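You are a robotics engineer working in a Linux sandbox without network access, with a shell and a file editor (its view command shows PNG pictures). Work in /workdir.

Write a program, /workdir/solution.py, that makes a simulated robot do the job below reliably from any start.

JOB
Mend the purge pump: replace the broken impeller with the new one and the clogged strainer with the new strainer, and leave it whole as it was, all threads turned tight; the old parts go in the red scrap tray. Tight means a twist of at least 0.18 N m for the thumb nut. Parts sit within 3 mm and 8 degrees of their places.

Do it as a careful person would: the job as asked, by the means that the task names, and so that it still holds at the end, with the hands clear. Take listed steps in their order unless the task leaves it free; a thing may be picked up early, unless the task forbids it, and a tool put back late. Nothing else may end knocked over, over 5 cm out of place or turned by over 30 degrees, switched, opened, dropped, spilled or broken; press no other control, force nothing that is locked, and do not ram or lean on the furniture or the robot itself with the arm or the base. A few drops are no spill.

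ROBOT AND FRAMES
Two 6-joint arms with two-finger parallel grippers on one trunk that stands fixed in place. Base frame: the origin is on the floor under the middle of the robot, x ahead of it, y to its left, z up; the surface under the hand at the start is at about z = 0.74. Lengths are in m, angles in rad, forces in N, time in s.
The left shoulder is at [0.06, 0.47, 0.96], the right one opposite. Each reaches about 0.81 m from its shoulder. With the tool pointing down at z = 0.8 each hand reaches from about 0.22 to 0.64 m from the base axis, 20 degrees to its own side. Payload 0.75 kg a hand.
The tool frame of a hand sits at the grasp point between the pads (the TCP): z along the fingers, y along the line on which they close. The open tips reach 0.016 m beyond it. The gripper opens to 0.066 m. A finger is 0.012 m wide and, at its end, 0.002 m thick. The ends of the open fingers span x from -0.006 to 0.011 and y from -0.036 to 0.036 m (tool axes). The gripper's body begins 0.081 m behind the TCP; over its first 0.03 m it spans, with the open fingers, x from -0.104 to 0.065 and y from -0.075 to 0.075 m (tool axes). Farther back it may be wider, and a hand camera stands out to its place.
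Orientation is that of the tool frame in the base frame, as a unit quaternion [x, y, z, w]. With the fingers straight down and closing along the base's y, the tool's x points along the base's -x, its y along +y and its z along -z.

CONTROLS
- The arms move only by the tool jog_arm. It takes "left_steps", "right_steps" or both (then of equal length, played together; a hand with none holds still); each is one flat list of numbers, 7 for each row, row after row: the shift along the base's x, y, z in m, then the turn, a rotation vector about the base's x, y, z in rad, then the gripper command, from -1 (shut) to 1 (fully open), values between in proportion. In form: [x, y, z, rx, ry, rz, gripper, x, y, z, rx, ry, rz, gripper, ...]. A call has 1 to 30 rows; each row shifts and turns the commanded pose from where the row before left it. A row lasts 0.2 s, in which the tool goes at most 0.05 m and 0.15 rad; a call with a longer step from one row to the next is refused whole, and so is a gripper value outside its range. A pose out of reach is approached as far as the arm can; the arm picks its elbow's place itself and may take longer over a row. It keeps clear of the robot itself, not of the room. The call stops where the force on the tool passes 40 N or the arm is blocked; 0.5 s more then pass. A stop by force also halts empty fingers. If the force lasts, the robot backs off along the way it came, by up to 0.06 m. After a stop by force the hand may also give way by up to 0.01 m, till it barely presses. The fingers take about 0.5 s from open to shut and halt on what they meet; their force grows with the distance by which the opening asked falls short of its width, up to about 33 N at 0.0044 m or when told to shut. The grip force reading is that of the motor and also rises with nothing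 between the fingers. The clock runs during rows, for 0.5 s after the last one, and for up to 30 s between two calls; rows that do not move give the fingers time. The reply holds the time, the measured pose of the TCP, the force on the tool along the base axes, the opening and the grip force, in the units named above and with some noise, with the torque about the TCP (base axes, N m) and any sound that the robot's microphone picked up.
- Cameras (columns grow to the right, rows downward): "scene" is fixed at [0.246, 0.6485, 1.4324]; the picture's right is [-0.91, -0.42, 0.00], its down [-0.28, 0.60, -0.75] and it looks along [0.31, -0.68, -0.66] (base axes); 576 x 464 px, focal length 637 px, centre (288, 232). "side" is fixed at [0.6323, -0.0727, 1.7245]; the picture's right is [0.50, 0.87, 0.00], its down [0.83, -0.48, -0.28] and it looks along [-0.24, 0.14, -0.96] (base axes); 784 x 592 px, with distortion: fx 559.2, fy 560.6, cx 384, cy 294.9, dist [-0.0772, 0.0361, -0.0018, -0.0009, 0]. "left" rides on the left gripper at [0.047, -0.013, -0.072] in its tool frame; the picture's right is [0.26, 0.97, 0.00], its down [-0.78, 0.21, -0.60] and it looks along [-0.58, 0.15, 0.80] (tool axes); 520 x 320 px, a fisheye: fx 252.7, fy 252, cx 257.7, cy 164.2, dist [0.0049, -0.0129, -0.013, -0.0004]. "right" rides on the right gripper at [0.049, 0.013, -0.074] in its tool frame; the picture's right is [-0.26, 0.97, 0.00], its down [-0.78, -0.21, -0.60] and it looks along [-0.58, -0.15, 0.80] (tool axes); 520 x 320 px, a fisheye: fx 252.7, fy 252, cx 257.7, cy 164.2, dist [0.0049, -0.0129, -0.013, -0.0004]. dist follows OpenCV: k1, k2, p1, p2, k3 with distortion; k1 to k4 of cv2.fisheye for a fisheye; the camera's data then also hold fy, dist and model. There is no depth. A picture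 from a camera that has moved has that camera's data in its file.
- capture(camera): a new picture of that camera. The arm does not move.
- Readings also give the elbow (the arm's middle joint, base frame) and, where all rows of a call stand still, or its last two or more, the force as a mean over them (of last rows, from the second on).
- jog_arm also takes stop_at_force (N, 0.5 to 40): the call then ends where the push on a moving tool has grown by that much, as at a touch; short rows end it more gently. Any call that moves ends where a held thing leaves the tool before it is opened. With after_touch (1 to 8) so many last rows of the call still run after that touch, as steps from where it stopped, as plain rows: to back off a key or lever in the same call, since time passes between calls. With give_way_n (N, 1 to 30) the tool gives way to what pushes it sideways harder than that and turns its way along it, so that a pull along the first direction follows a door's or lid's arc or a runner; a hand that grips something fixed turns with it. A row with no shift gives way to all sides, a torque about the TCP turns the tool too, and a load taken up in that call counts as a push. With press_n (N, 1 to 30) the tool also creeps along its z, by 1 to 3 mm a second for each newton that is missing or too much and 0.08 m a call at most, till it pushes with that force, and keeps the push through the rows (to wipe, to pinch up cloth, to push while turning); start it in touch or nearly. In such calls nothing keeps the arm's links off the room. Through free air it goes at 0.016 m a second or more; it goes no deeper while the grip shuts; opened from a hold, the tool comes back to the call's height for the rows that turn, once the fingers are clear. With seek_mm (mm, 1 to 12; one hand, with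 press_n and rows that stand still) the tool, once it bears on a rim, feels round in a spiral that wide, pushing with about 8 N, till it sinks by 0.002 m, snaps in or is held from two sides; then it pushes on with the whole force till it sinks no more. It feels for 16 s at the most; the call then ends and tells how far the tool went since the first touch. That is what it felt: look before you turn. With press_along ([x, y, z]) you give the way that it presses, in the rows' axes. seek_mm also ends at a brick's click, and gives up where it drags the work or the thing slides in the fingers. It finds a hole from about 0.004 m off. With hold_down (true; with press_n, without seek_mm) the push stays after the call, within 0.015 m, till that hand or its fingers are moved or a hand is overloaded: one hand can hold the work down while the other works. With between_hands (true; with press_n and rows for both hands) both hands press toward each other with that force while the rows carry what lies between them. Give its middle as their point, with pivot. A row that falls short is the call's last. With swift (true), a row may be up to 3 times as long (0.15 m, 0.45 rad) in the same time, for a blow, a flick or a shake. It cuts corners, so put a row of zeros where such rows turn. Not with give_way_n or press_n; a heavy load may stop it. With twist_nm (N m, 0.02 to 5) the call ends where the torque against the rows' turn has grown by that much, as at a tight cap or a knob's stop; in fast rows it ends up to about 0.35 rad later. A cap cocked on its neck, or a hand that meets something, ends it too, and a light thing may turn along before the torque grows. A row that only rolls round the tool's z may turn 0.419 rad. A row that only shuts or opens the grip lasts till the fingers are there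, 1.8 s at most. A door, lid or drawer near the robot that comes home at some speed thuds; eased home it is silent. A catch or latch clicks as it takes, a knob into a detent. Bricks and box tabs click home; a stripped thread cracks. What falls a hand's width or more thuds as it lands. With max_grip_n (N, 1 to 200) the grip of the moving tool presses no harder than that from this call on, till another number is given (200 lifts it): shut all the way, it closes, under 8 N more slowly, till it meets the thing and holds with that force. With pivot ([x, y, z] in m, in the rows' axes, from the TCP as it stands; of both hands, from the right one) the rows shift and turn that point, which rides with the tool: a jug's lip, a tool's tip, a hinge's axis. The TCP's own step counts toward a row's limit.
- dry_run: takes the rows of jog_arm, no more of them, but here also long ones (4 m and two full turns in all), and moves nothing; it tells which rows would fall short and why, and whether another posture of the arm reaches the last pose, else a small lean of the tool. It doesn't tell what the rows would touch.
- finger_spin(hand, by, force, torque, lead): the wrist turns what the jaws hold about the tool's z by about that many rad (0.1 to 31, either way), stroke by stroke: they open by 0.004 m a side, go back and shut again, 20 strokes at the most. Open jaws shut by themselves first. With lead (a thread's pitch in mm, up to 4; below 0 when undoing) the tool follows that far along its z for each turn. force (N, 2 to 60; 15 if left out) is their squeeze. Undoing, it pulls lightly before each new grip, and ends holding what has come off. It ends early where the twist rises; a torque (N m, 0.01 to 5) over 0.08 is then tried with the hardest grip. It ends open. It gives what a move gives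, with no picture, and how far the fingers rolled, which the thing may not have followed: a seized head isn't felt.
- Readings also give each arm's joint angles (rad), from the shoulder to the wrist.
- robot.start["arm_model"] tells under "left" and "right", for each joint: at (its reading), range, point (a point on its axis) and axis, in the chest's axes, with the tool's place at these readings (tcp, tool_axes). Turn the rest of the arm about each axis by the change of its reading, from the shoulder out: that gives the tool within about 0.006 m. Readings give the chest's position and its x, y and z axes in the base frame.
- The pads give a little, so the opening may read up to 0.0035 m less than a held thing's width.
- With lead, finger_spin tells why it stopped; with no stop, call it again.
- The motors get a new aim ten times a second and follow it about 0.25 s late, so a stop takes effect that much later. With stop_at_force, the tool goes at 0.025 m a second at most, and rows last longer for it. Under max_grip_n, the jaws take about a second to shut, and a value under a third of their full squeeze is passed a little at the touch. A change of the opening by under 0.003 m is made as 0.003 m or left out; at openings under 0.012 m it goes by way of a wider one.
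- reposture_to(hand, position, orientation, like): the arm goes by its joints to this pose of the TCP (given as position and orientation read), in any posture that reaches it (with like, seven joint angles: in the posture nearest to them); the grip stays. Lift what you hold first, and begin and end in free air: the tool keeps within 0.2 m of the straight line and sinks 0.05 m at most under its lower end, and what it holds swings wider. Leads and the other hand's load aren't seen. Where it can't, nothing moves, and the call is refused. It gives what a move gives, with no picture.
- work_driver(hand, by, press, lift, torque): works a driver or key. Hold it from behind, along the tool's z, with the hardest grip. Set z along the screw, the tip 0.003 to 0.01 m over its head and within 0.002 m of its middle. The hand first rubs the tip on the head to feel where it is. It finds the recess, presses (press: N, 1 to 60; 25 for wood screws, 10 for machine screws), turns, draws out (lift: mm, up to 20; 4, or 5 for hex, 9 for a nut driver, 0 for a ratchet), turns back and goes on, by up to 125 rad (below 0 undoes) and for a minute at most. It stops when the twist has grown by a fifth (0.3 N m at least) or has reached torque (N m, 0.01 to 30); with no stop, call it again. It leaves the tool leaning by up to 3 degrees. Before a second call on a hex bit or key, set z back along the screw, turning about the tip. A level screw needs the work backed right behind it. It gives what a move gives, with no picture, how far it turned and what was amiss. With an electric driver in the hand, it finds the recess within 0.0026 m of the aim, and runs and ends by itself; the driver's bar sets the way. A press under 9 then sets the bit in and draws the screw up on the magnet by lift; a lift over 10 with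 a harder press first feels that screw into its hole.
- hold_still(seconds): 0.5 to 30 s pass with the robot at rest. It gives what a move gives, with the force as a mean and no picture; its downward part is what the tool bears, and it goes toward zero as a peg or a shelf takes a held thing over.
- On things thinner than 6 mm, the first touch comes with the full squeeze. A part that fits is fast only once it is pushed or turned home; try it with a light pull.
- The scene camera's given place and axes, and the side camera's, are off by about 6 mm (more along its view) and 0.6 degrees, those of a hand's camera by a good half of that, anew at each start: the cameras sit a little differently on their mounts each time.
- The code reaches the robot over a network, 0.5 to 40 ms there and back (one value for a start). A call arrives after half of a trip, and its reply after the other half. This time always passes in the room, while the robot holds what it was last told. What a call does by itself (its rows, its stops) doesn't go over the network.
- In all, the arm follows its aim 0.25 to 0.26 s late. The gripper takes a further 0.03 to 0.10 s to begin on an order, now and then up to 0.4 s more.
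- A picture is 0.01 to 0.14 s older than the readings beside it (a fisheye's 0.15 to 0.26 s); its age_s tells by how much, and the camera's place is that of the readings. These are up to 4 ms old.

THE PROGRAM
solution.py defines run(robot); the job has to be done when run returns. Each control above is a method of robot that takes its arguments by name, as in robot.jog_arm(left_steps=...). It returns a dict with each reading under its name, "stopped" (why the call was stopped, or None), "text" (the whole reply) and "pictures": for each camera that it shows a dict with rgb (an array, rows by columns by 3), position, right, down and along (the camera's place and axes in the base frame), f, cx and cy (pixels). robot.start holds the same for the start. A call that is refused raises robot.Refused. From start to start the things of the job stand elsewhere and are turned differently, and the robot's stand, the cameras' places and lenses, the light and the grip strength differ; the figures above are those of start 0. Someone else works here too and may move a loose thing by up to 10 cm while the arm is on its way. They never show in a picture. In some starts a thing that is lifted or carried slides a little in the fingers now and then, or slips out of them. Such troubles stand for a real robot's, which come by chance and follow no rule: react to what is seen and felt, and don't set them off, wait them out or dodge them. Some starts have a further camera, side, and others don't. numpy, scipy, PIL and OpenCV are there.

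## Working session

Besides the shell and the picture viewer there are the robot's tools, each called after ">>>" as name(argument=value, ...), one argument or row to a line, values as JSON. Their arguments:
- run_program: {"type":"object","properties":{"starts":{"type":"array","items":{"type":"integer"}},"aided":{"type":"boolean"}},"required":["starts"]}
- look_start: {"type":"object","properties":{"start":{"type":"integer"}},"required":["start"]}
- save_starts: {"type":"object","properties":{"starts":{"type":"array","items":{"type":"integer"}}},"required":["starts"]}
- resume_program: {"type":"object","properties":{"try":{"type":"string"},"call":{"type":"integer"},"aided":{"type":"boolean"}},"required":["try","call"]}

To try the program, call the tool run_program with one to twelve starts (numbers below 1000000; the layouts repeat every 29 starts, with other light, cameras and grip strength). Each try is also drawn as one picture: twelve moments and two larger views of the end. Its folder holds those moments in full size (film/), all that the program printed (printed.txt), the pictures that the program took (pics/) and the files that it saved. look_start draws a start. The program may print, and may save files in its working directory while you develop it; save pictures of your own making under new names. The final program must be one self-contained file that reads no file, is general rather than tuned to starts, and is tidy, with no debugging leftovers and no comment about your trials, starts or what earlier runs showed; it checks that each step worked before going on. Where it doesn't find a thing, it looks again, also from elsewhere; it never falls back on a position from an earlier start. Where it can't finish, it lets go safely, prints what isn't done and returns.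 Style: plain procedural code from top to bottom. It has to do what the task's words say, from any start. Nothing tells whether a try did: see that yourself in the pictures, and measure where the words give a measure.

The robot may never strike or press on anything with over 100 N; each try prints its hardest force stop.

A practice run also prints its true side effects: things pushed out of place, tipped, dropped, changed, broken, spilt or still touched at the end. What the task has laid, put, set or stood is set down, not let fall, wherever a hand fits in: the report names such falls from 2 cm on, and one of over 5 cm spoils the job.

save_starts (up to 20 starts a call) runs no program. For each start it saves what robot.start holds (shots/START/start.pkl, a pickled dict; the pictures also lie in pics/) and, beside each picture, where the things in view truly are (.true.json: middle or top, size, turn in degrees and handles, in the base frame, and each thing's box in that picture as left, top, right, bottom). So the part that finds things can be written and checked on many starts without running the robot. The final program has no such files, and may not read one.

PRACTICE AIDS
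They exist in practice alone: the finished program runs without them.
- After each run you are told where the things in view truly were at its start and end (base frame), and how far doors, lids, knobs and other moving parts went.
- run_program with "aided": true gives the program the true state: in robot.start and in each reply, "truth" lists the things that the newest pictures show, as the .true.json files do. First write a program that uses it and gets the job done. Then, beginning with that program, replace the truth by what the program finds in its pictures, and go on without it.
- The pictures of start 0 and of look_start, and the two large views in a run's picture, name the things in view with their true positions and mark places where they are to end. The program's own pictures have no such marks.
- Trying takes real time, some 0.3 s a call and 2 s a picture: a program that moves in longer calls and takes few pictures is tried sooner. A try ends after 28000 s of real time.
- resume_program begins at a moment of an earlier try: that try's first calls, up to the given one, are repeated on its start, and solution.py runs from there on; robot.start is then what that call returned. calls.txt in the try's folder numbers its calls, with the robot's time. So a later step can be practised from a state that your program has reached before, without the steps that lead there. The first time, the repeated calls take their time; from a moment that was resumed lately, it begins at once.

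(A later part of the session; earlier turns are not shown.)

```bash
cd /workdir; cat src/c_look.py src/d_survey.py
```

```text
# ---------------------------------------------------------------- measuring from close by

# Green, red over green, and green over blue: their ranges as logarithms, relative to the board.
TINTS = {"brass": ((-3, -0.3, 0.12), (1, 0.35, 2)),
         "brown": ((-3, -0.08, -0.1), (-0.35, 0.25, 0.35)),
         "white": ((-0.55, -0.22, -0.35), (1, 0, -0.12)),
         "grey": ((-1, -0.25, -0.37), (1, -0.05, -0.15))}


def look(hand):
    """A view less the fingers and what they hold; this also measures how that sits in them."""
    arm, view, frame = arms[hand], snap(hand), tool(hand)
    part = arm.held
    if not part:
        return view
    if not grips(part):
        raise Trouble(f"the {part.name} is no longer between the fingers")
    doubt, guess, best = np.array([0.0025, 0.0004, 0.0025, 0.02, 0.05, 0.03]), frame @ arm.hold, 0.3
    for doubt in (doubt, doubt * [2.5, 1, 2.5, 1, 4, 1]):
        found, score = locate(view, part.shape, guess, doubt, frame @ level(0, 0, 0.013), "any")
        if score > best:
            arm.hold, best = inv(frame) @ found, score + 0.1
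        if score > 0.5:
            break
    return without(view, frame @ arm.hold, hulls_of(part.shape))


def grips(part):
    return abs(width(part.hand) - part.width) < 0.003


def flat(doubt):
    """The doubts about the pose of a thing that stands on the board."""
    return [doubt, doubt, 0.0005 + 0.25 * doubt, 0.005, 0.005, 8 * doubt]


def see_loose(hand, thing, doubt):
    """The pose of a thing on the board as the hand sees it now."""
    found, score = locate(look(hand), thing.shape, thing.pose, flat(doubt))
    if score < 0.4:
        thing.where = "lost"
        raise Trouble(f"the {thing.name} does not show where it was")
    thing.pose = level(*found[:3, 3], yaw_of(found))
    return thing.pose


def see_fallen(part, doubt):
    """The pose of a part that lies anyhow, as its hand sees it now."""
    tilt = 0.1 if doubt > 0.005 else 0.01
    doubts = [doubt] * 3 + [tilt, tilt, 1e-6 if part.shape[0].round else tilt]
    pivot = part.pose @ level(*middle_of(part.shape))
    part.pose, score = locate(look(part.hand), part.shape, part.pose, doubts, pivot, "any")
    if score < 0.3:
        raise Trouble(f"the {part.name} does not show where it lay")
    return part.pose


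def tinted(view, part, frame):
    """Whether the view shows the part's own colour where it would lie."""
    points, (low, high) = np.vstack(hulls_of(part.shape[:1])), TINTS[part.shape[0].top]
    points = points.mean(0) + (points - points.mean(0)) * np.reshape([0.3, 0.55, 0.8], (3, 1, 1))
    spots = pixels(view.picture, apply(inv(view.pose) @ frame, points))
    red, green, blue = np.log((sample(view.rgb, spots) + 8) / (view.wood + 8)).T
    tint = np.transpose([green, red - green, green - blue])
    return np.mean(((tint > low) & (tint < high)).all(-1) * sample(view.clear, spots)) > 0.45


def see_pump(hand, doubt):
    """The pump's pose as the hand sees it now. This also teaches the arm's errors."""
    view, frame = look(hand), tool(hand)
    least = 0.35 if arms[hand].held or doubt < 0.004 else 0.42
    for doubt in (doubt, 0.012):
        found, score = locate(view, pump_shape(), pump(), [doubt] * 3 + [5 * doubt] * 3, frame)
        if score > 0.45:
            break
        pump_may_have_moved(0.01)
    if score < least:
        job.pump_known = False
        raise Trouble("the pump does not show where it was")
    first, slopes = 12 * HANDS.index(hand), np.zeros((6, 27))
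    slopes[:, first:first + 6] = true_forward(hand, joints(hand))[1]
    slopes[:, first + 6:first + 12] = np.kron(np.eye(2), frame[:3, :3])
    slopes[[0, 1, 5], [24, 25, 26]] = -1
    slopes[:3, 26] = np.cross(frame[:3, 3] - pump()[:3, 3], [0, 0, 1])
    pump_may_have_moved(0.0005)
    learn(slopes, gap(pump() @ inv(found) @ frame, frame), [0.0006] * 3 + [0.003] * 3)
    correction = tool(hand) @ mount(hand) @ inv(view.pose)
    if arms[hand].held:
        arms[hand].hold = inv(tool(hand)) @ correction @ frame @ arms[hand].hold
    view.pose, job.view = correction @ view.pose, view
    return correction @ found


def pump_may_have_moved(by=0.003):
    job.doubt[24:, 24:] += np.diag([by, by, 6 * by]) ** 2


def seat_of(part, pump_pose, height=None):
    return pump_pose @ level(part.seat[0], 0, part.seat[2] + part.rise if height is None else height)


def see_nut(nut):
    """The pump's pose, and how high the nut stands over the cover."""
    pump_may_have_moved()
    found = see_pump(nut.hand, 0.003)
    doubt = [1e-4, 1e-4, 0.002, 0.002, 0.002, 1e-6]
    frame = locate(job.view, NUT, seat_of(nut, found), doubt, ground="any")[0]
    return found, (inv(found) @ frame)[2, 3] - nut.seat[2]


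def loose_things():
    return [thing for thing in job.parts + [job.tray] if thing.where in ("board", "tray")]


def known_shapes():
    return [(pump_shape(), pump())] + [(thing.shape, thing.pose) for thing in loose_things()]


# ---------------------------------------------------------------- searching

# What a thing looks like from afar: a patch, and the mix of colours in which it stands out.
PALE, DARK, WARM, NOT_RED = (-0.5, 0, 1), (0.3, 0, -1), (1, 0, -0.7), (-0.7, 0.7, 0)
PATCHES = {"pump and its shadow": (box(0, 0, 0.09, 0.054, 0, 0.025), (-0.55, -0.45, 0)),
           "pump": (box(0, 0, 0.09, 0.054, 0, 0.025), (-1, 0, 0.7)),
           "scrap tray": (box(0, 0, 0.063, 0.053, 0, 0.016), (1, -1, 0)),
           "cover": (COVER[0], (-1, 0, 1)),
           "left nut": (NUT[0], DARK),
           "right nut": (NUT[0], DARK),
           "broken impeller": (drum(0, 0.02, 0, 0.007), DARK),
           "clogged strainer": (drum(0, 0.012, 0, 0.02), DARK),
           "new impeller": (drum(0, 0.02, 0, 0.007), (-0.9, 0, 1)),
           "new strainer": (drum(0, 0.012, 0, 0.02), PALE)}


def lattice(low_x, high_x, half_y, step):
    x, y = np.meshgrid(np.arange(low_x, high_x + 1e-6, step), np.arange(-half_y, half_y + 1e-6, step))
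    return np.dstack([x, y, 0 * x])


TABLE = lattice(0.1, 0.76, 0.57, 0.003) + [0, 0, BOARD]


def from_above(views, height, mix):
    """One map of the table out of the views, by how it differs from the board, and what they see."""
    tone = seen = 0
    for view in views:
        spots = pixels(view.picture, apply(inv(view.pose), TABLE + [0, 0, height]))
        clear = sample(view.clear, spots)
        tone = tone + clear * (np.log((sample(view.rgb, spots) + 8) / (view.wood + 8)) @ mix)
        seen = seen + clear
    return tone / np.maximum(seen, 1), seen > 0


def mean_over(maps, patch, yaw, near, far):
    """The mean of the maps over a band round the patch, for each place that it may have."""
    half = 0.003 * np.ceil((norm(patch.half) + far) / 0.003)
    away = distance([patch], level(0, 0, 0, yaw), lattice(-half, half, half, 0.003) + [0, 0, patch.low])
    band = (away >= near) & (away <= far)
    return cv2.filter2D(np.float32(maps), -1, band / band.sum(), borderType=cv2.BORDER_CONSTANT)


def best_pose(scores, yaws):
    turn, *place = np.unravel_index(np.argmax(scores), np.shape(scores))
    return level(*TABLE[tuple(place)], yaws[turn]), np.max(scores)


def standing_out(views, patch, mix, yaws, area):
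    """How much the patch stands out from a plain surround, at each yaw and each place."""
    tone, seen = from_above(views, patch.high, mix)
    maps, scores = np.dstack([tone ** 0, tone, tone ** 2]) * (seen & area)[..., None], []
    for yaw in yaws:
        inner, outer = mean_over(maps, patch, yaw, 0, 0), mean_over(maps, patch, yaw, 0.007, 0.018)
        share = np.minimum(inner[..., 0], 1.5 * outer[..., 0])
        inner, outer = (means / np.maximum(means[..., :1], 0.05) for means in (inner, outer))
        spread = np.sqrt(np.maximum(outer[..., 2] - outer[..., 1] ** 2, 0))
        scores.append(share * np.maximum(inner[..., 1] - outer[..., 1] - 0.5 * spread, 0))
    return np.array(scores)


def pick_out(views, patch, mix, area):
    """The likeliest pose of a patch within an area of the table, and its score."""
    if patch.round:
        scores = sum(standing_out([view], patch, mix, [0], area) ** 3 for view in views)
        return best_pose(np.cbrt(scores), [0])
    yaws = np.linspace(-np.pi, 0, 32)[1:]
    return best_pose(standing_out(views, patch, mix, yaws, area), yaws)


def look_around():
    """Views of the whole board from both hands, from another height each time."""
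    job.rounds += 1
    height, views = 1.03 - 0.025 * (job.rounds % 4), []
    for hand in working_first():
        for x, y in ((0.24, 0.24), (0.33, 0.07), (0.45, 0.22)):
            travel(hand, tips_at([x, y * SIDE[hand], height], 0), opening=OPEN)
            views.append(look(hand))
    return views


def look_down_on(hand, frame):
    travel(hand, frame @ tips_at([-0.04 * SIDE[hand], -0.03, 0.155], np.pi / 2), opening=OPEN)


def find_pump():
    """Find the pump from afar, make sure of it from close by, and measure it with each hand."""
    views = look_around()
    area = np.all([reach(hand, TABLE) < 0.9 for hand in HANDS], 0) & (abs(TABLE[..., 0] - 0.43) < 0.21)
    for _ in range(3):
        guess = pick_out(views, *PATCHES["pump and its shadow"], area)[0]
        away = norm(TABLE - guess[:3, 3], axis=-1)
        guess = pick_out(views, *PATCHES["pump"], away < 0.18)[0]
        area &= away > 0.1
        hand = min(HANDS, key=lambda hand: reach(hand, guess[:3, 3]))
        look_down_on(hand, guess)
        view, found = look(hand), guess
        for doubt in (0.012, 0.005):
            found, score = locate(view, pump_shape(), found, [doubt] * 3 + [5 * doubt] * 3, tool(hand))
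        if score > 0.47:
            break
    else:
        raise Trouble("the pump does not show on the table")
    job.state[24:] = found[0, 3], found[1, 3], yaw_of(found)
    pump_may_have_moved(0.03)
    for hand in working_first():
        if not arms[hand].calibrated:
            aside = SIDE[hand] * (0.19 - 0.02 * job.rounds)
            travel(hand, tips_at([0.38, pump()[1, 3] + aside, BOARD + 0.155], 0))
            calibrate(hand)
        look_down_on(hand, pump())
        see_pump(hand, 0.011)
    job.pump_known = True


def find_board(views):
    """Lay the board's outline where its colour ends."""
    tone, seen = from_above(views, 0, (1, 0, -1))
    wood = seen * (0.5 - np.minimum(np.abs(tone) / 0.3, 1))
    core, yaws = box(0, 0, *(BOARD_HALF - 0.015), 0, 0), -np.pi / 2 + np.linspace(-0.3, 0.3, 21)
    scores = [mean_over(wood, core, yaw, 1e-6, 0.015) - mean_over(wood, core, yaw, 0.015, 0.03)
              for yaw in yaws]
    job.board, score = best_pose(scores * (norm(TABLE - pump()[:3, 3], axis=-1) < 0.25), yaws)
    if score < 0.15:
        raise Trouble("the board's edges do not show")


def floors_for(thing):
    """What a thing may lie on, from the top down, with the colours in which it stands out there."""
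    floors = [(box(0, 0, *BOARD_HALF, 0, 0), job.board, 0.0, PATCHES[thing.name][1]),
              (box(0, 0, *BOARD_HALF + 0.1, 0, 0), job.board, -0.009, WARM)]
    if thing.where == "fallen":
        floors[:0] = [(PUMP_SHUT[0], pump(), 0.074 if job.cover.where == "pump" else 0.066, WARM),
                      (PUMP_BASE[0], pump(), 0.007, WARM), (TRAY[0], job.tray.pose, 0.004, NOT_RED)]
    return floors


def likely_places(thing, views):
    """Where the views show something of the thing's size and colour, the likeliest first."""
    places, taken = [], np.zeros(TABLE.shape[:2], bool)
    for floor, frame, height, mix in floors_for(thing):
        area, bare = (distance([floor], frame, TABLE) == 0) & ~taken, views
        taken |= area
        for solids, at in known_shapes():
            above = [solid for solid in solids if solid is not floor and solid.high > height + 0.003]
            bare = [without(view, at, hulls_of(above)) for view in bare]
        for _ in range(2):
            guess, score = pick_out(bare, *shifted(PATCHES[thing.name][:1], 0, 0, height), mix, area)
            area &= norm(TABLE - guess[:3, 3], axis=-1) > 0.025
            if score > 0.1:
                places.append((score, raised(guess, height)))
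    if thing is job.cover:      # on the pump it has no surround to stand out from
        places.append((0.1, raised(pump(), 0.072)))
    if thing.where == "fallen":
        places = [(score / (0.2 + norm(gap(guess, thing.pose)[:2])), guess) for score, guess in places]
    return [guess for score, guess in sorted(places, key=lambda place: -place[0])]


def resting_poses(thing, place):
    """The ways in which a thing may lie with its middle over a place."""
    for tilt in thing.rests if thing.where == "fallen" else [0]:
        count = (10 if 0 < tilt < 3 else 1) if thing.shape[0].round else 2
        for turn in np.arange(count) * 2 * np.pi / count:
            frame = pose(rot([0, 0, turn]) @ rot([tilt, 0, 0]), 0) @ level(*-middle_of(thing.shape))
            yield place @ raised(frame, -lowest(thing.shape, frame))


def recognise(view, thing, place):
    """The pose near a place in which most of the thing's outline shows, and the score of the fit."""
    ground = "wood" if place[2, 3] == BOARD else "any"
    loose = 0.03 if ground == "wood" else 0.15
    doubt = [0.008, 0.008, 0.002 + 0.03 * loose, loose, loose, 0.25] if thing.where == "fallen" else flat(0.009)

    def evidence(fit):
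        eye = (inv(fit[0]) @ view.pose)[:3, 3]
        return fit[1] * len(outline(thing.shape, ground)(eye)[0]) ** 0.7

    return max((locate(view, thing.shape, frame, doubt, raised(place, 0.01), ground)
                for frame in resting_poses(thing, place)), key=evidence)


def search(thing, views):
    """Go to the likely places till a close look shows the thing; give back its pose."""
    for place in likely_places(thing, views):
        at = place[:3, 3]
        hand = min(HANDS, key=lambda hand: reach(hand, at))
        if reach(hand, at) > 0.76 or at[0] < 0.22:
            continue
        yaw = outward(hand, at)
        travel(hand, tips_at(at, yaw, 0.6 * lean_for(hand, at, yaw)) @ level(0.02, 0, -0.125), OPEN)
        view = look(hand)
        found, score = recognise(view, thing, place)
        for solids, frame in known_shapes():
            alike = [solid for solid in solids if solid.top == thing.shape[0].top]
            view = without(view, frame, hulls_of(alike))
        if score > 0.43 if thing.where == "lost" else score > 0.38 and tinted(view, thing, found):
            thing.hand = thing.hand or hand
            return found
    if thing.hand and thing is not job.tray:
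        thing.where = "fallen"
    raise Trouble(f"the {thing.name} is not to be seen")
```

```bash
cd /workdir; cat src/e_skills.py
```

```text
# ---------------------------------------------------------------- choosing grasps and places

def room_at(points, *ignored):
    """How far each point is from the nearest thing on the board. The tray's walls always count."""
    room = distance(pump_shape(), pump(), points)
    for thing in loose_things():
        if not any(thing is each for each in ignored):
            room = np.minimum(room, distance(thing.shape, thing.pose, points))
    return np.minimum(room, distance(TRAY_WALLS, job.tray.pose, points))


def hand_points(opening):
    """Points on the fingers and on the gripper's body, in the tool's frame."""
    body = lattice(-0.104, 0.065, 0.075, 0.01875)
    points = [*body.reshape(-1, 3) - [0, 0, 0.075], *body[::3, ::2].reshape(-1, 3) - [0, 0, 0.125]]
    for back in np.linspace(0, 0.06, 7):
        points += [(x, side * (opening / 2 + 0.002 + 0.43 * back), TIP - back)
                   for x in (0.008 + 0.25 * back, -0.002 - 0.35 * back) for side in (-1, 1)]
    return np.array(points)


def footprint(solids):
    return np.vstack(hulls_of(solids[:1]))[::2] * [1, 1, 0]


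def inside_board(points):
    return (BOARD_HALF - np.abs(apply(inv(job.board), points)[..., :2])).min(-1)


def board_places(hand):
    places = apply(job.board, lattice(-BOARD_HALF[0], *BOARD_HALF, 0.01).reshape(-1, 3))
    return places[(np.abs(reach(hand, places) - 0.42) < 0.13) & (places[:, 0] > 0.28)]


def lengthwise(hand):
    """The yaw that points from this hand's end of the pump to its middle."""
    return yaw_of(pump()) + np.pi * (hand == "right")


def yaw_on_pump(part):
    """The yaw at which the fingers have room beside the part in its seat."""
    if part.kind == "cover":
        return yaw_of(pump()) + np.pi / 2
    if part.kind == "nut":
        return lengthwise(part.hand) + STROKE / 2
    if part.kind == "end":
        return lengthwise(part.hand)
    return outward(part.hand, apply(pump(), part.seat))


def lean_on_pump(part):
    return 0 if part.kind == "nut" else lean_for(part.hand, apply(pump(), part.seat), yaw_on_pump(part))


def grasp(part, frame, yaw, lean):
    return tips_at(apply(frame, [0, 0, part.grip]), yaw, lean) @ level(-part.inset, 0, part.depth)


def carrying(part, frame, yaw):
    """The tool's pose that puts the held part at a frame. A round part may take any yaw."""
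    hold = arms[part.hand].hold
    if part.kind != "cover":
        frame = level(*frame[:3, 3], yaw - yaw_of(inv(hold)))
    return frame @ inv(hold)


def free_spot(part, leans=None):
    """A pose on the bare board for the part, with room for the leaning hand and for the cover."""
    hand, best, leans = part.hand, -np.inf, leans or [lean_on_pump(part)]
    places = board_places(hand)
    spare = np.full(len(places), np.inf)
    if part.kind == "nut" and job.cover.where == "pump":
        spare = distance(job.cover.shape, free_spot(job.cover), places) - 0.03
    for yaw in -SIDE[hand] * np.arange(-0.5, 1.8, 0.26):
        frame = level(0, 0, 0, yaw - np.pi / 2)
        base = places[:, None] + apply(frame, footprint(part.shape))
        grasps = [grasp(part, frame, yaw_of(frame) + part.turn, lean) for lean in leans]
        fingers = np.vstack([apply(each, hand_points(part.opening)) for each in grasps])
        room = np.min([inside_board(base).min(1) + part.overhang, room_at(base, part).min(1),
                       room_at(places[:, None] + fingers, part).min(1) + 0.01, spare], 0)
        merit = np.minimum(room, 0.05) - 0.05 * np.abs(reach(hand, places) - 0.44)
        merit -= 0.002 * abs(yaw + 0.6 * SIDE[hand]) + (room < 0.002)
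        merit -= 0.2 * np.maximum(reach((part.owner or part).hand, places) - 0.55, 0)
        merit -= np.cos(yaw_of(grasps[0]) - outward(hand, places.T)) < -0.55
        for lean, each in zip(leans, grasps):
            wrists = places + apply(each, [0, 0, -WRIST])
            merit -= abs(lean) * np.maximum(np.abs(reach(hand, wrists) - 0.43) - 0.08, 0)
        if merit.max() > best:
            best, choice = merit.max(), level(*places[merit.argmax()]) @ frame
    if best < -0.5:
        raise Trouble(f"there is no room on the board for the {part.name}")
    return choice


# ---------------------------------------------------------------- taking and placing

def short_of(goal, height):
    """The pose from which the open fingers slide down to the goal."""
    return level(*height * ([0, 0, 1] - goal[2, 1] * goal[:3, 1])) @ goal


def close_in(part, see, goal_for):
    """Bring the open fingers down round a part, looking on the way; give back its pose."""
    hand, above = part.hand, max(solid.high for solid in part.shape) - part.grip + 0.01
    move(hand, short_of(goal_for(see(0.007)), above + 0.003), opening=part.opening)
    goal = goal_for(see(0.003))
    settle(hand, short_of(goal, above), across=0.0013, height=0.004)
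    creep(hand, goal)
    found = see(0.002)
    settle(hand, goal_for(found), height=0.0015)
    return found


def take_hold(part, found):
    arm = arms[part.hand]
    send(part.hand, [0.0])
    if not grips(part):
        raise Trouble(f"the fingers did not close on the {part.name}")
    arm.hold = inv(tool(part.hand)) @ found
    arm.hold[1, 3] -= apply(arm.hold, [0, 0, part.grip])[1]
    arm.held, part.where = part, "hand"


def let_go(part, where):
    arm = arms[part.hand]
    relax(part.hand)
    frame = tool(part.hand) @ arm.hold
    part.where, part.pose, arm.held = where, level(*frame[:3, 3], yaw_of(frame)), None
    send(part.hand, [part.opening])


def foot(part, frame):
    """Where the foot of the held part is in a frame."""
    return (inv(frame) @ tool(part.hand) @ arms[part.hand].hold)[:3, 3]


def foot_height(part, frame):
    return foot(part, frame)[2]


def reach_on_pump(part, yaw, lean):
    """Bring the fingers round a part that sits on the pump; give back its pose."""
    travel(part.hand, raised(grasp(part, seat_of(part, pump()), yaw, lean), 0.05), opening=OPEN)
    pump_may_have_moved()
    return close_in(part, lambda doubt: seat_of(part, see_pump(part.hand, doubt)),
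                    lambda frame: grasp(part, frame, yaw, lean))


def draw_out(part):
    """Lift the held part out of its seat in short pulls, too weak to lift the pump along."""
    stuck = 0
    while foot_height(part, pump()) < part.entry + 0.004:
        before = foot_height(part, pump())
        creep(part.hand, raised(tool(part.hand), 0.01), speed=0.012)
        stuck += foot_height(part, pump()) < before + 0.003
        if stuck == 2:
            let_go(part, "pump")
            raise Trouble(f"the {part.name} does not come free")
    look(part.hand)


def take_from_board(part, least_lean):
    """Take a part with at least that lean, from a side where there is room."""
    hand, place, choices = part.hand, part.pose[:3, 3], []
    for turn in np.linspace(-1.4, 1.4, 15):
        yaw = yaw_of(part.pose) + np.pi / 2 if part.kind == "cover" else outward(hand, place) + turn
        lean = max(least_lean, lean_for(hand, place, yaw))
        frame = grasp(part, part.pose, yaw, lean)
        room = room_at(apply(frame, hand_points(part.opening)), part).min()
        short = norm(gap(within_reach(hand, frame), frame))
        choices.append((min(room, 0.015) - 0.004 * abs(turn) - 10 * short, yaw, lean))
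    yaw, lean = max(choices)[1:]
    travel(hand, raised(grasp(part, part.pose, yaw, lean), 0.05), opening=part.opening)
    take_hold(part, close_in(part, lambda doubt: see_loose(hand, part, doubt),
                             lambda frame: grasp(part, frame, yaw, lean)))
    creep(hand, raised(tool(hand), 0.012))
    look(hand)


def set_down(part, frame, where):
    """Lower the held part to a frame till it bears there, and let go."""
    hand, yaw = part.hand, yaw_of(frame) + np.pi / 2
    travel(hand, raised(carrying(part, frame, yaw), 0.04))
    look(hand)
    goal = carrying(part, frame, yaw)
    move(hand, raised(goal, 0.008), speed=0.06)
    for _ in range(3):
        creep(hand, raised(tool(hand), -foot_height(part, frame) - 0.002), press=True)
        if foot_height(part, frame) < 0.004:
            let_go(part, where)
            move(hand, raised(tool(hand), 0.03), speed=0.06)
            return
    raise Trouble(f"something is in the way under the {part.name}")


def press_home(part, over):
    """Press the held part down till it sinks no more. Turning helps a nut over its stud's tip."""
    hand, rest = part.hand, part.seat[2] + part.rise
    for _ in range(8):
        before = foot_height(part, pump())
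        creep(hand, over(max(min(before, part.entry) - 0.006, rest - 0.004)), press=True)
        note('press', hand, pump())
        if part.kind == "nut" and foot_height(part, pump()) > rest + 0.002:
            roll = max(arms[hand].aim[5] - 0.6, stroke_ends(hand)[0])
            send(hand, 2 * [rolled(hand, roll)])
            note('twiddle', hand, pump())
        if before - foot_height(part, pump()) < 0.001:
            return


def fit_in(part):
    """Lower the held part into its seat; where it lands on the rim, lift it and aim anew."""
    hand, yaw = part.hand, yaw_on_pump(part)

    def over(height):
        return carrying(part, seat_of(part, found @ aside, height), yaw)

    found, aside = pump(), level(0, 0.04 * (part.kind == "cover"), 0)
    travel(hand, over(0.115))
    pump_may_have_moved()
    found, aside = see_pump(hand, 0.006), np.eye(4)
    move(hand, over(0.115), over(part.entry + 0.008), speed=0.08)
    for x, y in ((0, 0), (0, 0), (0, -1), (1, 0), (-1, 0), (0, 1)):
        found, aside = see_pump(hand, 0.002), level(0.001 * x, 0.001 * y, 0)
        settle(hand, over(part.entry + 0.005), across=0.0006, yaw=0.006 if part.kind == "cover" else 0.1)
        note('hover', hand, found)
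        press_home(part, over)
        found = see_pump(hand, 0.002)
        note('seen', hand, found)
        *offset, height = foot(part, seat_of(part, found))
        if height < 0.003:
            part.aside = np.clip(offset, -part.play, part.play)
            let_go(part, "pump")
            return
        creep(hand, over(part.entry + 0.006))
    set_down(part, free_spot(part), "board")
    raise Trouble(f"the {part.name} does not go into its seat")


# ---------------------------------------------------------------- parts that have fallen

def look_in_seat(part):
    """See whether the part has dropped into its seat."""
    hand, part.rise, part.aside = part.hand, THREAD * (part.kind == "nut"), (0, 0)
    goal = grasp(part, seat_of(part, pump()), yaw_on_pump(part), lean_on_pump(part))
    travel(hand, raised(goal, 0.06), OPEN)
    view, part.where = look(hand), "pump"
    found = locate(view, pump_shape(), pump(), [0.007] * 3 + [0.035] * 3, tool(hand))[0]
    found, score = locate(view, part.shape, seat_of(part, found), [0.0005] * 3 + [0.005] * 3, None, "any")
    if score < 0.45 or not tinted(view, part, found):
        part.where = "fallen"


def handles(part, hand):
    """Ways to hold a fallen part, each a stand-in for it with its yaws and leans:
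    as usual, a round part by its widest ring, and the upturned cover across either end."""
    body, yaws = part.shape[0], np.arange(24) * np.pi / 12
    usual = altered(part, hand=hand, owner=part, entry=part.pose[2, 3] - BOARD + 0.015)
    yield usual, yaws if body.round else [part.turn], np.linspace(*LEANS, 10)
    wide = altered(usual, width=2 * body.half[1] - 0.001, opening=2 * body.half[1] + 0.012,
                   grip=(body.low + body.high) / 2, depth=0.005)
    if body.round:
        for depth in (0.001, 0.005):
            yield altered(wide, depth=depth), yaws, np.linspace(-np.pi, np.pi, 65)
        return
    for side, turn in product((-1, 1), (0, np.pi)):
        x = body.middle[0] - 0.071 * side
        end = altered(wide, kind="end", turn=turn, shape=shifted(part.shape, -x, 0, 0),
                      pose=part.pose @ level(x, 0, 0))
        yield end, [turn], side * np.cos(turn) * np.linspace(2.4, 2.7, 7)


def choose_handle(part):
    """The stand-in and grasp that turn the part most nearly upright, where the hand has room."""
    floor, choices = lowest(part.shape, part.pose), []
    floor = floor if floor < BOARD + 0.012 else BOARD
    for handle, yaws, leans in [each for hand in HANDS for each in handles(part, hand)]:
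        points = hand_points(handle.opening)
        for yaw, lean in product(yaws, leans):
            goal = handle.pose @ grasp(handle, np.eye(4), yaw, lean)
            wrist = apply(goal, [0, 0, -WRIST])
            if goal[2, 2] > -0.69 or abs(reach(handle.hand, wrist) - 0.435) > 0.14 or wrist[0] < 0.23:
                continue
            placed = apply(goal, points)
            room = np.minimum(room_at(placed, part, job.tray), placed[:, 2] - floor)
            crowded = (np.maximum(1 - room / (0.005 - 0.1 * points[:, 2]), 0) ** 2).sum()
            cost = max(abs(lean - np.clip(lean, *LEANS)), 0.1) + 0.6 * (handle.hand != part.hand)
            cost += 0.5 * crowded + 0.3 * goal[2, 2] + 2 * goal[2, 1] ** 2
            if crowded < 4:
                choices.append((cost + 0.1 * (handle.depth == 0.001), handle, goal))
    for cost, handle, goal in sorted(choices, key=lambda choice: choice[0]):
        if attainable(handle.hand, goal):
            return handle, goal
    raise Trouble(f"no hand gets at the {part.name}")


def tip_over(end, place, lean):
    """Stand the cover's far end on the board, and lower the held end like the page of a book."""
    length, yaw = 2.1 * end.shape[0].middle[0], yaw_of(place) + end.turn
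    frames = [place @ pose(rot([0, np.sign(length) * STEEP * share, 0]), [length, 0, -0.003 * share])
              @ level(-length, 0, 0) for share in np.linspace(1, 0.03, 9)]
    goals = [grasp(end, frame, yaw, lean * tilt_of(frame) / STEEP) for frame in frames]
    travel(end.hand, raised(grasp(end, frames[0], yaw, 0), 0.06))
    move(end.hand, raised(goals[0], 0.03))
    move(end.hand, *goals, speed=0.04, press=True)


def lay_down(handle):
    """Lay a part that had fallen on a free spot, as nearly upright as the hand can lean."""
    hand, part, hold = handle.hand, handle.owner, arms[handle.hand].hold
    tilt, lean = min((tilt_of(tips_at(0, 0, lean) @ hold), lean) for lean in np.linspace(*LEANS, 55))
    move(hand, raised(overhead(tool(hand)), 0.075 * (handle.kind == "end")), speed=0.1)
    move(hand, tips_at(fingertips(tool(hand)), yaw_of(tool(hand))))
    if handle.kind == "end":
        tip_over(handle, free_spot(handle, [lean, 0]), lean + np.sign(lean) * (tilt - STEEP))
    else:
        place = free_spot(handle, LEANS if tilt > 0.3 else [lean, 0])
        goal = grasp(handle, place, yaw_of(place) + handle.turn, lean)
        height = goal[2, 3] + BOARD - min(lowest(part.shape, goal @ hold), fingertips(goal)[2] - 0.004)
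        travel(hand, raised(goal, height - goal[2, 3] + 0.015))
        for _ in range(2):
            creep(hand, raised(tool(hand), height - tool(hand)[2, 3] - 0.001), press=True)
    let_go(handle, "board")
    move(hand, raised(tool(hand), 0.04), speed=0.06)
    part.pose = handle.pose
    if tilt < 0.1 and hand == part.hand:
        part.where = "board"
        see_loose(hand, part, 0.004)


def stand_up(part):
    handle, goal = choose_handle(part)
    local = inv(handle.pose) @ goal
    travel(handle.hand, short_of(goal, 0.03) @ level(0, 0, -0.025), handle.opening)
    found = close_in(handle, lambda doubt: see_fallen(handle, doubt), lambda frame: frame @ local)
    take_hold(handle, found)
    part.where = "fallen"
    draw_out(handle)
    lay_down(handle)


# ---------------------------------------------------------------- the nuts

def stroke_ends(hand):
    """The two rolls between which the fingers stay clear of the domes."""
    middle = joints(hand)[5] + wrap(lengthwise(hand) - yaw_of(tool(hand)))
    middle = np.clip(middle, -2.95 + STROKE / 2, 2.95 - STROKE / 2)
    return middle - STROKE / 2, middle + STROKE / 2


def centre_on_nut(nut):
    """Open the fingers and set them true on the nut; give back how high it is seen to stand."""
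    hand = nut.hand
    send(hand, [nut.opening] + 2 * [rolled(hand, stroke_ends(hand)[1])])
    found, rise = see_nut(nut)
    note('nut', hand, found, 'rise %.1f seen %.1f' % (nut.rise * 1000, 1000 * rise))
    settle(hand, grasp(nut, seat_of(nut, found), yaw_of(tool(hand)), 0), height=0.002, tries=4)
    return rise


def grip_nut(nut, roll):
    send(nut.hand, [nut.opening, rolled(nut.hand, roll), 0.0])
    if not grips(nut):
        raise Trouble(f"the fingers did not close on the {nut.name}")


def turn_nut(nut, roll):
    """Turn the gripped nut to that roll; give back the torque that it sets against tightening."""
    hand = nut.hand
    nut.rise = np.clip(nut.rise + PITCH * (roll - joints(hand)[5]) / (2 * np.pi), 0, THREAD)
    send(hand, [rolled(hand, roll)], twist_nm=0.8)
    note('stroke', hand, pump())
    return job.reply[hand + "_ft_torque"][2]


def unscrew(nut):
    reach_on_pump(nut, yaw_on_pump(nut), 0)
    strokes = int(((THREAD - nut.rise) / PITCH + 0.8) * 2 * np.pi / STROKE)
    for left in reversed(range(strokes)):
        low, high = stroke_ends(nut.hand)
        grip_nut(nut, low)
        turn_nut(nut, high)
        if left % 4 == 0:
            centre_on_nut(nut)
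    return seat_of(nut, pump())


def screw_down(nut):
    """Run the nut down, and near the cover go by small steps till it has firmly resisted."""
    excess = 0
    for stroke in range(40):
        if stroke % 4 == 0:
            nut.rise = np.clip((nut.rise + centre_on_nut(nut)) / 2, 0, THREAD)
        low, roll = stroke_ends(nut.hand)
        grip_nut(nut, roll)
        step = STROKE if nut.rise > 0.0007 else 0.3
        while roll > low and excess < FIRM:
            roll = max(low, roll - step)
            twist = turn_nut(nut, roll)
            excess += max(0, twist - TWIST)
            step = 0.12 if twist > 0.6 * TWIST else 0.3
        if excess >= FIRM:
            if centre_on_nut(nut) < 0.001:
                nut.rise = 0.0
                return
            break
    raise Trouble(f"the {nut.name} does not come tight on the cover")


# ---------------------------------------------------------------- shifting the pump

def nut_reach(frame):
    return max(reach(nut.hand, apply(frame, nut.seat)) for nut in job.nuts)


def handy_pose():
    """The nearest pose of the pump in which each hand reaches its nut upright."""
    shifts, best = lattice(-0.1, 0.1, 0.1, 0.005).reshape(-1, 3), np.inf
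    for turn in np.arange(-0.7, 0.71, 0.07):
        frame = pump() @ level(0, 0, 0, turn)
        cost = norm(shifts, axis=1) + 0.15 * abs(turn)
        for nut in job.nuts:
            cost += 10 * np.maximum(reach(nut.hand, apply(frame, nut.seat) + shifts) - 0.548, 0)
        for thing in loose_things():
            points = apply(thing.pose, footprint(thing.shape)) - shifts[:, None]
            cost += 15 * np.maximum(0.025 - distance(PUMP_BASE[:1], frame, points).min(1), 0)
        cost -= np.minimum(inside_board(apply(frame, footprint(PUMP_BASE)) + shifts[:, None]).min(1), 0)
        if cost.min() < best:
            best, goal = cost.min(), level(*shifts[cost.argmin()]) @ frame
    return goal


def steady_board(hand, away_from):
    """Press the shut fingers on a bare spot of the board."""
    places = board_places(hand)
    places = places[(inside_board(places) > 0.025) & (room_at(places) > 0.04)]
    place = places[norm(places - away_from, axis=1).argmax()]
    travel(hand, raised(tips_at(place, 0), 0.012), opening=0.001)
    creep(hand, raised(tips_at(place, 0), -0.002), press=True)
    arms[hand].load = -14
    creep(hand, raised(tool(hand), -0.001), press=True)
    note('steady', hand, level(*place))


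def shift_pump(goal):
    """Slide the pump by its nearer end, taking some of its weight; the other hand holds the board."""
    end = min(job.ends, key=lambda end: reach(end.hand, apply(pump() + goal, end.seat) / 2))
    hand, yaw = end.hand, yaw_on_pump(end)
    lean = 0.15 + max(lean_for(hand, apply(frame, end.seat), yaw + gap(frame, pump())[5])
                      for frame in (pump(), goal))
    steady_board(other(hand), (pump() + goal)[:3, 3] / 2)
    found = reach_on_pump(end, yaw, lean) @ inv(seat_of(end, np.eye(4)))
    send(hand, [0.0])
    if not grips(end):
        raise Trouble("the fingers did not close on the pump")
    start, hold, path, lag = tool(hand), inv(found) @ tool(hand), [joints(hand)], np.zeros(6)
    change = gap(goal @ hold, start) * [1, 1, 0, 0, 0, 1]
    length = norm(change[:3]) + 0.05 * abs(change[5])
    arms[hand].load, job.pump_known = 7, False
    for share in np.minimum(np.arange(0.008, length + 0.07, 0.008) / length, 1):
        angles = true_inverse(hand, raised(partway(start, change, share), 0.001), joints(hand))
        path = list(np.linspace(path[-1], angles + lag, 3)[1:])
        follow(hand, path, press=True)
        lag += (angles - joints(hand)) * [0.5, 0, 0, 0.5, 0.5, 0.5]
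        rest = change - gap(tool(hand), start)
        note('drag', hand, None, np.round(rest * 1000), job.reply[hand + '_wrist_force'])
        if norm(rest[:2]) + 0.05 * abs(rest[5]) < 0.005:
            break
    arms[hand].load = 0
    relax(hand)
    frame = tool(hand) @ inv(hold)
    job.state[24:] = frame[0, 3], frame[1, 3], yaw_of(frame)
    send(hand, [OPEN])
    move(hand, raised(tool(hand), 0.06), speed=0.06)
    arms[other(hand)].load = 0
    park(other(hand))
    pump_may_have_moved(0.01)
    see_pump(hand, 0.007)
    job.pump_known = True
```

```bash
cd /workdir; cat src/f_steps.py
```

```text
# ---------------------------------------------------------------- the steps of the job

def begin(robot):
    job.robot, job.reply, job.rounds, job.pump_known = robot, robot.start, 0, False
    arm_doubt = [0.015, 0.012, 0.015, 0.04, 0.04, 0.025] + [0.0004, 0.0004, 0.0006] + [0.003] * 3
    job.state, job.doubt = np.zeros(27), np.diag(2 * arm_doubt + [0.03, 0.03, 0.2]) ** 2
    for index, hand in enumerate(HANDS):
        side = SIDE[hand]
        axes = [[0.2566 * side, -0.7758, -0.5764], [0.9665, 0.2058 * side, 0.1532 * side],
                [0, -0.5964, 0.8027]]
        arms[hand] = SimpleNamespace(model=arm_model(robot.start, hand), opening=OPEN, held=None,
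                                     load=0, parked=False, calibrated=False, wood=np.zeros(3),
                                     mount=pose(square(axes), [0.0485, -0.0128 * side, -0.0745]))
        # At the start the tool hangs a little under the pose that it is told to hold.
        told = pose(DOWN @ rot([0.0033 * side, -0.0014, 0.0032 * side]), robot.start[hand + "_position"])
        arms[hand].aim = inverse(hand, raised(told, 0.0074), joints(hand))
        # The joints' errors mostly cancel at the fingertips.
        slopes = np.zeros((3, 27))
        slopes[:, 12 * index:12 * index + 6] = forward(hand, np.array([0.9, 0.7, 1.1, 0, 1.35, 0]))[1][:3]
        learn(slopes, np.zeros(3), [0.004] * 3)
    list_parts()


def list_parts():
    """The fingertips grip that far over a part's foot; at the height of entry its foot meets the
    pump; rests are the tilts at which it may come to lie."""
    def part(name, shape, where, hand, kind, **more):
        usual = dict(pose=None, owner=None, rise=0.0, aside=(0, 0), play=0.0, overhang=0.0,
                     inset=0.0035, depth=0.0, turn=np.pi / 2)
        return SimpleNamespace(name=name, shape=shape, where=where, hand=hand, **{**usual, **kind, **more})

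    impeller = dict(kind="impeller", width=0.013, opening=0.027, grip=0.017, entry=0.071,
                    seat=(-0.0215, 0, 0.054), rests=(0, 0.5, 2.27))
    strainer = dict(kind="strainer", width=0.023, opening=0.035, grip=0.019, entry=0.066,
                    seat=(0.029, 0, 0.054), rests=(0, 0.8, np.pi / 2))
    nut = dict(kind="nut", width=0.0247, opening=0.034, grip=0.009, entry=0.0885, inset=0.0,
               rests=(0, 0.82, np.pi / 2, np.pi))
    cover = dict(kind="cover", grip=0.013, entry=0.0885, play=0.0012, overhang=0.02,
                 rests=(0, -2.27, 2.27, np.pi))
    end = dict(kind="end", width=0.056, opening=OPEN, grip=-0.012)
    # Each hand takes the cover by the dome on its side; the cover's frame stands under that dome.
    job.domes = [part("cover", shifted(COVER, -x, 0, 0), "pump", hand, cover, seat=(x, 0, 0.066),
                      width=size, opening=size + 0.012)
                 for hand, x, size in (("right", 0.029, 0.0343), ("left", -0.022, 0.026))]
    job.cover = altered(job.domes[0])
    job.ends = [part("pump", COVER[:1], "pump", hand, end, seat=(-SIDE[hand] * 0.05, 0, 0.066))
                for hand in HANDS]
    job.nuts = [part(hand + " nut", NUT, "pump", hand, nut, seat=(-SIDE[hand] * STUD, 0, 0.074))
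                for hand in HANDS]
    job.old = [part("broken impeller", impeller_shape("brown", "grime"), "pump", None, impeller),
               part("clogged strainer", strainer_shape("brown", "grime"), "pump", None, strainer)]
    job.new = [part("new impeller", impeller_shape("white", "ivory"), "lost", None, impeller),
               part("new strainer", strainer_shape("white", "ivory"), "lost", None, strainer)]
    job.parts = [job.cover, *job.nuts, *job.old, *job.new]
    job.tray = part("scrap tray", TRAY, "lost", None, dict(kind="tray"))


def find(thing, views):
    """Find a thing. A part that has fallen, or a nut that is too far off, is laid out anew."""
    found = thing.pose = search(thing, views)
    middle = apply(found, middle_of(thing.shape))
    if thing.where == "lost" and (thing.kind != "nut" or reach(thing.hand, middle) < EASY_REACH + 0.01):
        thing.where, thing.pose = "board", level(*found[:3, 3], yaw_of(found))
    else:
        scrapped = any(thing is old for old in job.old) and distance(TRAY, job.tray.pose, middle) == 0
        thing.where = "tray" if scrapped else "fallen"
        stand_up(thing)


def missing(*states):
    return [thing for thing in [job.tray] + job.parts if thing.where in states]


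def find_things():
    """Find whatever is not where it was known to be."""
    if not job.pump_known:
        find_pump()
    for part in missing("fallen"):
        look_in_seat(part)
    for _ in range(6):
        if not missing("lost", "fallen"):
            return
        views = look_around()
        find_board(views)
        for thing in missing("lost", "fallen"):
            find(thing, views)
    raise Trouble("a fallen part does not come to stand")


def get_bearings():
    for hand in HANDS:
        park(hand)
    find_things()
    job.home = pump()


def bring_within_reach():
    find_things()
    for _ in range(3):
        if nut_reach(pump()) > 0.56:
            shift_pump(handy_pose())
    if nut_reach(pump()) > 0.57:
        raise Trouble("the pump is still too far off")
    vars(job.cover).update(vars(min(job.domes, key=lean_on_pump)))


def fetch(part, lean=0.0):
    """Get the part into its hand, wherever it is."""
    find_things()
    lean = max(lean, lean_on_pump(part))
    if part.where == "pump":
        take_hold(part, unscrew(part) if part.kind == "nut" else reach_on_pump(part, yaw_on_pump(part), lean))
        draw_out(part)
    elif part.where != "hand":
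        take_from_board(part, lean)


def lay_aside(part):
    find_things()
    if part.where != "board":
        fetch(part)
        set_down(part, free_spot(part), "board")
        see_loose(part.hand, part, 0.003)


def place_in_tray(hand):
    """A place on the tray's floor with room round it, and the yaw from which to come."""
    spots = [(0.025, 0), (-0.025, 0), (0.03, 0.02), (0.03, -0.02), (-0.03, 0.02), (-0.03, -0.02)]
    places = apply(job.tray.pose, [(x, y, 0.004) for x, y in spots])
    place = places[np.argmax(np.minimum(room_at(places, job.tray), 0.03))]
    return place, outward(hand, place)


def scrap(part):
    find_things()
    if part.where != "tray":
        hand = part.hand = part.hand or job.tray.hand
        fetch(part, lean_for(hand, *place_in_tray(hand)))
        travel(hand, carrying(part, raised(job.tray.pose, 0.1), place_in_tray(hand)[1]))
        see_loose(hand, job.tray, 0.007)
        place, yaw = place_in_tray(hand)
        set_down(part, level(*place[:2], BOARD + 0.004, yaw - np.pi / 2), "tray")


def fit(part):
    fetch(part)
    fit_in(part)


def screw_on(nut):
    find_things()
    if nut.where == "pump":
        reach_on_pump(nut, yaw_on_pump(nut), 0)
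    else:
        fit(nut)
    screw_down(nut)


def put_back():
    find_things()
    for _ in range(2):
        change = gap(job.home, pump())
        if norm(change[:3]) > 0.03 or abs(change[5]) > 0.3:
            shift_pump(job.home)
    for hand in working_first():
        park(hand)


def recover(hand):
    """After a trouble: note what has slipped, and bring the hand up into free air."""
    arm = arms[hand]
    part, arm.load = arm.held, 0
    if part and not grips(part):
        part, arm.held = part.owner or part, None
        part.where, part.pose = "fallen", tool(hand) @ arm.hold
    elif part and foot_height(part, pump()) < part.entry - 0.003:
        if norm(foot(part, seat_of(part, pump()))[:2]) < 0.005:
            let_go(part, "pump")
    relax(hand)
    if not arm.held and arm.opening == 0:
        send(hand, [min(OPEN, width(hand) + 0.01)])
    move(hand, overhead(tool(hand)), speed=0.06)
    if arm.held and arm.held.owner:
        lay_down(arm.held)


def carry_out(name, step, *things):
    """Try a step a few times; tell whether it worked."""
    for attempt in range(7):
        try:
            for hand in working_first() if attempt else ():
                recover(hand)
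            step(*things)
            return True
        except (Trouble, job.robot.Refused) as trouble:
            print(f"Trouble trying to {name}: {trouble}")
    return False


def withdraw():
    for hand in working_first():
        recover(hand)
        if arms[hand].held:
            set_down(arms[hand].held, free_spot(arms[hand].held), "board")
        park(hand)


def run(robot):
    begin(robot)
    steps = [("find the pump and the parts", get_bearings),
             ("slide the pump within reach of both hands", bring_within_reach)]
    steps += [(f"take off the {part.name}", lay_aside, part) for part in job.nuts + [job.cover]]
    for old, new in zip(job.old, job.new):
        steps += [(f"put the {old.name} in the tray", scrap, old), (f"fit the {new.name}", fit, new)]
    steps += [("fit the cover", fit, job.cover)]
    steps += [(f"screw the {nut.name} tight", screw_on, nut) for nut in job.nuts]
    steps += [("put the pump back in its place", put_back)]
    while steps and carry_out(*steps[0]):
        steps.pop(0)
    if steps:
        carry_out("let go safely", withdraw)
        print("Not done: " + "; ".join(step[0] for step in steps))
    else:
        print("The pump is mended.")
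```

```bash
cd /workdir; cp -r src dev/src_v7; sed -n 368,376p src/a_head.py; sed -n 1,125p src/b_vision.py
```

```text
def park(hand):
    fly(hand, tips_at([0.28, 0.42 * SIDE[hand], 0.98], 0), OPEN)
    arms[hand].parked = True


def working_first():
    return sorted(HANDS, key=lambda hand: arms[hand].parked)


# ---------------------------------------------------------------- cameras

def pixels(picture, points):
    """Where points, given in a hand camera's frame, lie in its picture."""
    radius = np.hypot(points[..., 0], points[..., 1]) + 1e-12
    angle = np.arctan2(radius, points[..., 2])
    k1, k2, k3, k4 = picture["dist"]
    a2 = np.minimum(angle * angle, 1.7)
    scale = angle * (1 + a2 * (k1 + a2 * (k2 + a2 * (k3 + a2 * k4)))) / radius
    return np.stack([picture["cx"] + picture["f"] * points[..., 0] * scale,
                     picture["cy"] + picture["fy"] * points[..., 1] * scale], -1)


def sample(image, spots):
    spots = spots.astype(np.float32)
    return cv2.remap(image, spots[..., 0], spots[..., 1], cv2.INTER_LINEAR,
                     borderMode=cv2.BORDER_REPLICATE)


def view_of(picture):
    """A picture with its brightness and warmth, and the pixels that count."""
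    soft = cv2.GaussianBlur(picture["rgb"].astype(np.float32), (0, 0), 0.7)
    clear = np.zeros(soft.shape[:2], np.uint8)
    clear[2:-2, 2:-2] = 1
    rows, columns = np.indices(clear.shape)
    clear[np.hypot(columns - picture["cx"], rows - picture["cy"]) > 1.037 * picture["f"]] = 0
    return SimpleNamespace(picture=picture, clear=clear, rgb=soft,
                           tones=np.dstack([soft.mean(2), soft[..., 0] - soft[..., 2]]))


def without(view, frame, hulls):
    """The view, less what these convex hulls cover of it."""
    covered = np.zeros_like(view.clear)
    for hull in hulls:
        points = apply(inv(view.pose) @ frame, hull)
        if points[:, 2].min() > 0:
            corners = np.round(pixels(view.picture, points)).astype(np.int32)
            cv2.fillConvexPoly(covered, cv2.convexHull(corners), 1)
    covered = cv2.dilate(covered, np.ones((7, 7), np.uint8))
    return altered(view, clear=view.clear * (1 - covered))


def snap(hand):
    view = view_of(job.robot.capture(camera=hand)["pictures"][hand])
    view.pose, view.wood = tool(hand) @ mount(hand), arms[hand].wood
    return without(view, view.pose @ inv(arms[hand].mount), finger_hulls(width(hand)))


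# ---------------------------------------------------------------- shapes

# The ranges of brightness and of warmth; where two do not overlap, their edge has a known sign.
PAINT = {
    "any": (0, 255, -2, 2), "dark": (0, 39, -2, 2), "well": (0, 49, -2, 2),
    "wood": (90, 255, 0.25, 0.7), "plate": (10, 85, -0.12, 0.1), "steel": (0, 255, -0.1, 0.3),
    "blue": (10, 110, -0.7, -0.13), "deck": (50, 170, -0.7, -0.13), "flank": (10, 49, -0.7, -0.13),
    "grey": (75, 220, -0.25, 0.03), "shade": (30, 74, -0.2, 0.2),
    "brass": (40, 255, 0.1, 2), "knurl": (20, 200, 0.4, 2), "red": (20, 89, 0.8, 2),
    "white": (171, 255, -0.1, 0.2), "ivory": (40, 170, -0.1, 0.6),
    "brown": (40, 89, 0.1, 2), "grime": (20, 89, 0.1, 2),
}


def box(x, y, half_x, half_y, low, high, top="any", side="any", lines="tbv"):
    """An upright solid. The lines that show are those at its top, its bottom, or vertical."""
    return SimpleNamespace(round=False, middle=np.array([x, y]), half=np.array([half_x, half_y]),
                           low=low, high=high, top=top, side=side, lines=lines)


def drum(x, radius, low, high, top="any", side="any", lines="tbv"):
    return altered(box(x, 0, radius, radius, low, high, top, side, lines), round=True)


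def hole(x, radius, height, paint="dark"):
    return drum(x, radius, height - 0.002, height + 1e-5, paint, paint, "t")


def hole_beneath(x, radius):
    return drum(x, radius, -1e-5, 0.001, "dark", "dark", "")


def shifted(solids, x, y, z):
    return [altered(solid, middle=solid.middle + [x, y], low=solid.low + z, high=solid.high + z)
            for solid in solids]


def impeller_shape(top, side):
    return [drum(0, 0.021, 0, 0.002, top, side, "t"), drum(0, 0.0069, 0, 0.026, top, side, "t"),
            hole(0, 0.0025, 0.026), hole_beneath(0, 0.0025)]


def strainer_shape(top, side):
    return [drum(0, 0.012, 0, 0.028, top, side)]


NUT = [drum(0, 0.013, 0.0077, 0.0185, "brass", "knurl"), hole(0, 0.0028, 0.0185),
       drum(0, 0.006, 0, 0.0077, "brass", "knurl", "bv"), hole_beneath(0, 0.0035)]
COVER = [box(0, 0, 0.08, 0.027, 0, 0.008, "grey", "shade", "t"),
         drum(-0.022, 0.0133, 0.008, 0.0215, "grey", "shade", "bv"),
         drum(-0.022, 0.0115, 0.008, 0.023, "grey", "shade", "t"),
         drum(0.029, 0.0174, 0.008, 0.0215, "grey", "shade", "bv"),
         drum(0.029, 0.0156, 0.008, 0.023, "grey", "shade", "t"),
         hole_beneath(-0.022, 0.009), hole_beneath(0.029, 0.013)]
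TRAY = [box(0, 0, 0.065, 0.055, 0, 0.025, "red", "red", "tb")]
TRAY_WALLS = [box(0.063 * x, 0.053 * y, 0.002 if x else 0.065, 0.002 if y else 0.055, 0, 0.025)
              for x, y in ((-1, 0), (1, 0), (0, -1), (0, 1))]
PUMP_BASE = [box(0, 0, 0.0914, 0.0544, 0.0042, 0.0072, "plate", "plate", "tb"),
             drum(-0.022, 0.024, 0, 0.0455, "any", "any", ""),
             drum(0.028, 0.016, 0, 0.0455, "blue", "blue", ""),
             box(-0.022, 0.04, 0.006, 0.014, 0.05, 0.063, "any", "any", ""),
             box(0.022, 0.04, 0.006, 0.014, 0.05, 0.063, "any", "any", ""),
             drum(-STUD, 0.0026, 0.066, 0.088, "steel", "steel", ""),
             drum(STUD, 0.0026, 0.066, 0.088, "steel", "steel", "")]
PUMP_SHUT = [box(0, 0, 0.0795, 0.0284, 0.0455, 0.069, "blue", "blue", "bv")]
PUMP_OPEN = [box(0, 0, 0.0795, 0.0286, 0.046, 0.066, "deck", "flank"),
             hole(-0.0215, 0.0225, 0.066, "well"), hole(0.029, 0.013, 0.066, "well")]


def pump_shape():
    """The pump with the parts that are on it now."""
    solids = PUMP_BASE + (PUMP_SHUT if job.cover.where == "pump" else PUMP_OPEN)
    for part in job.parts:
        if part.where == "pump":
            solids = solids + shifted(part.shape, *np.add(part.seat, [*part.aside, part.rise]))
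    return solids
```

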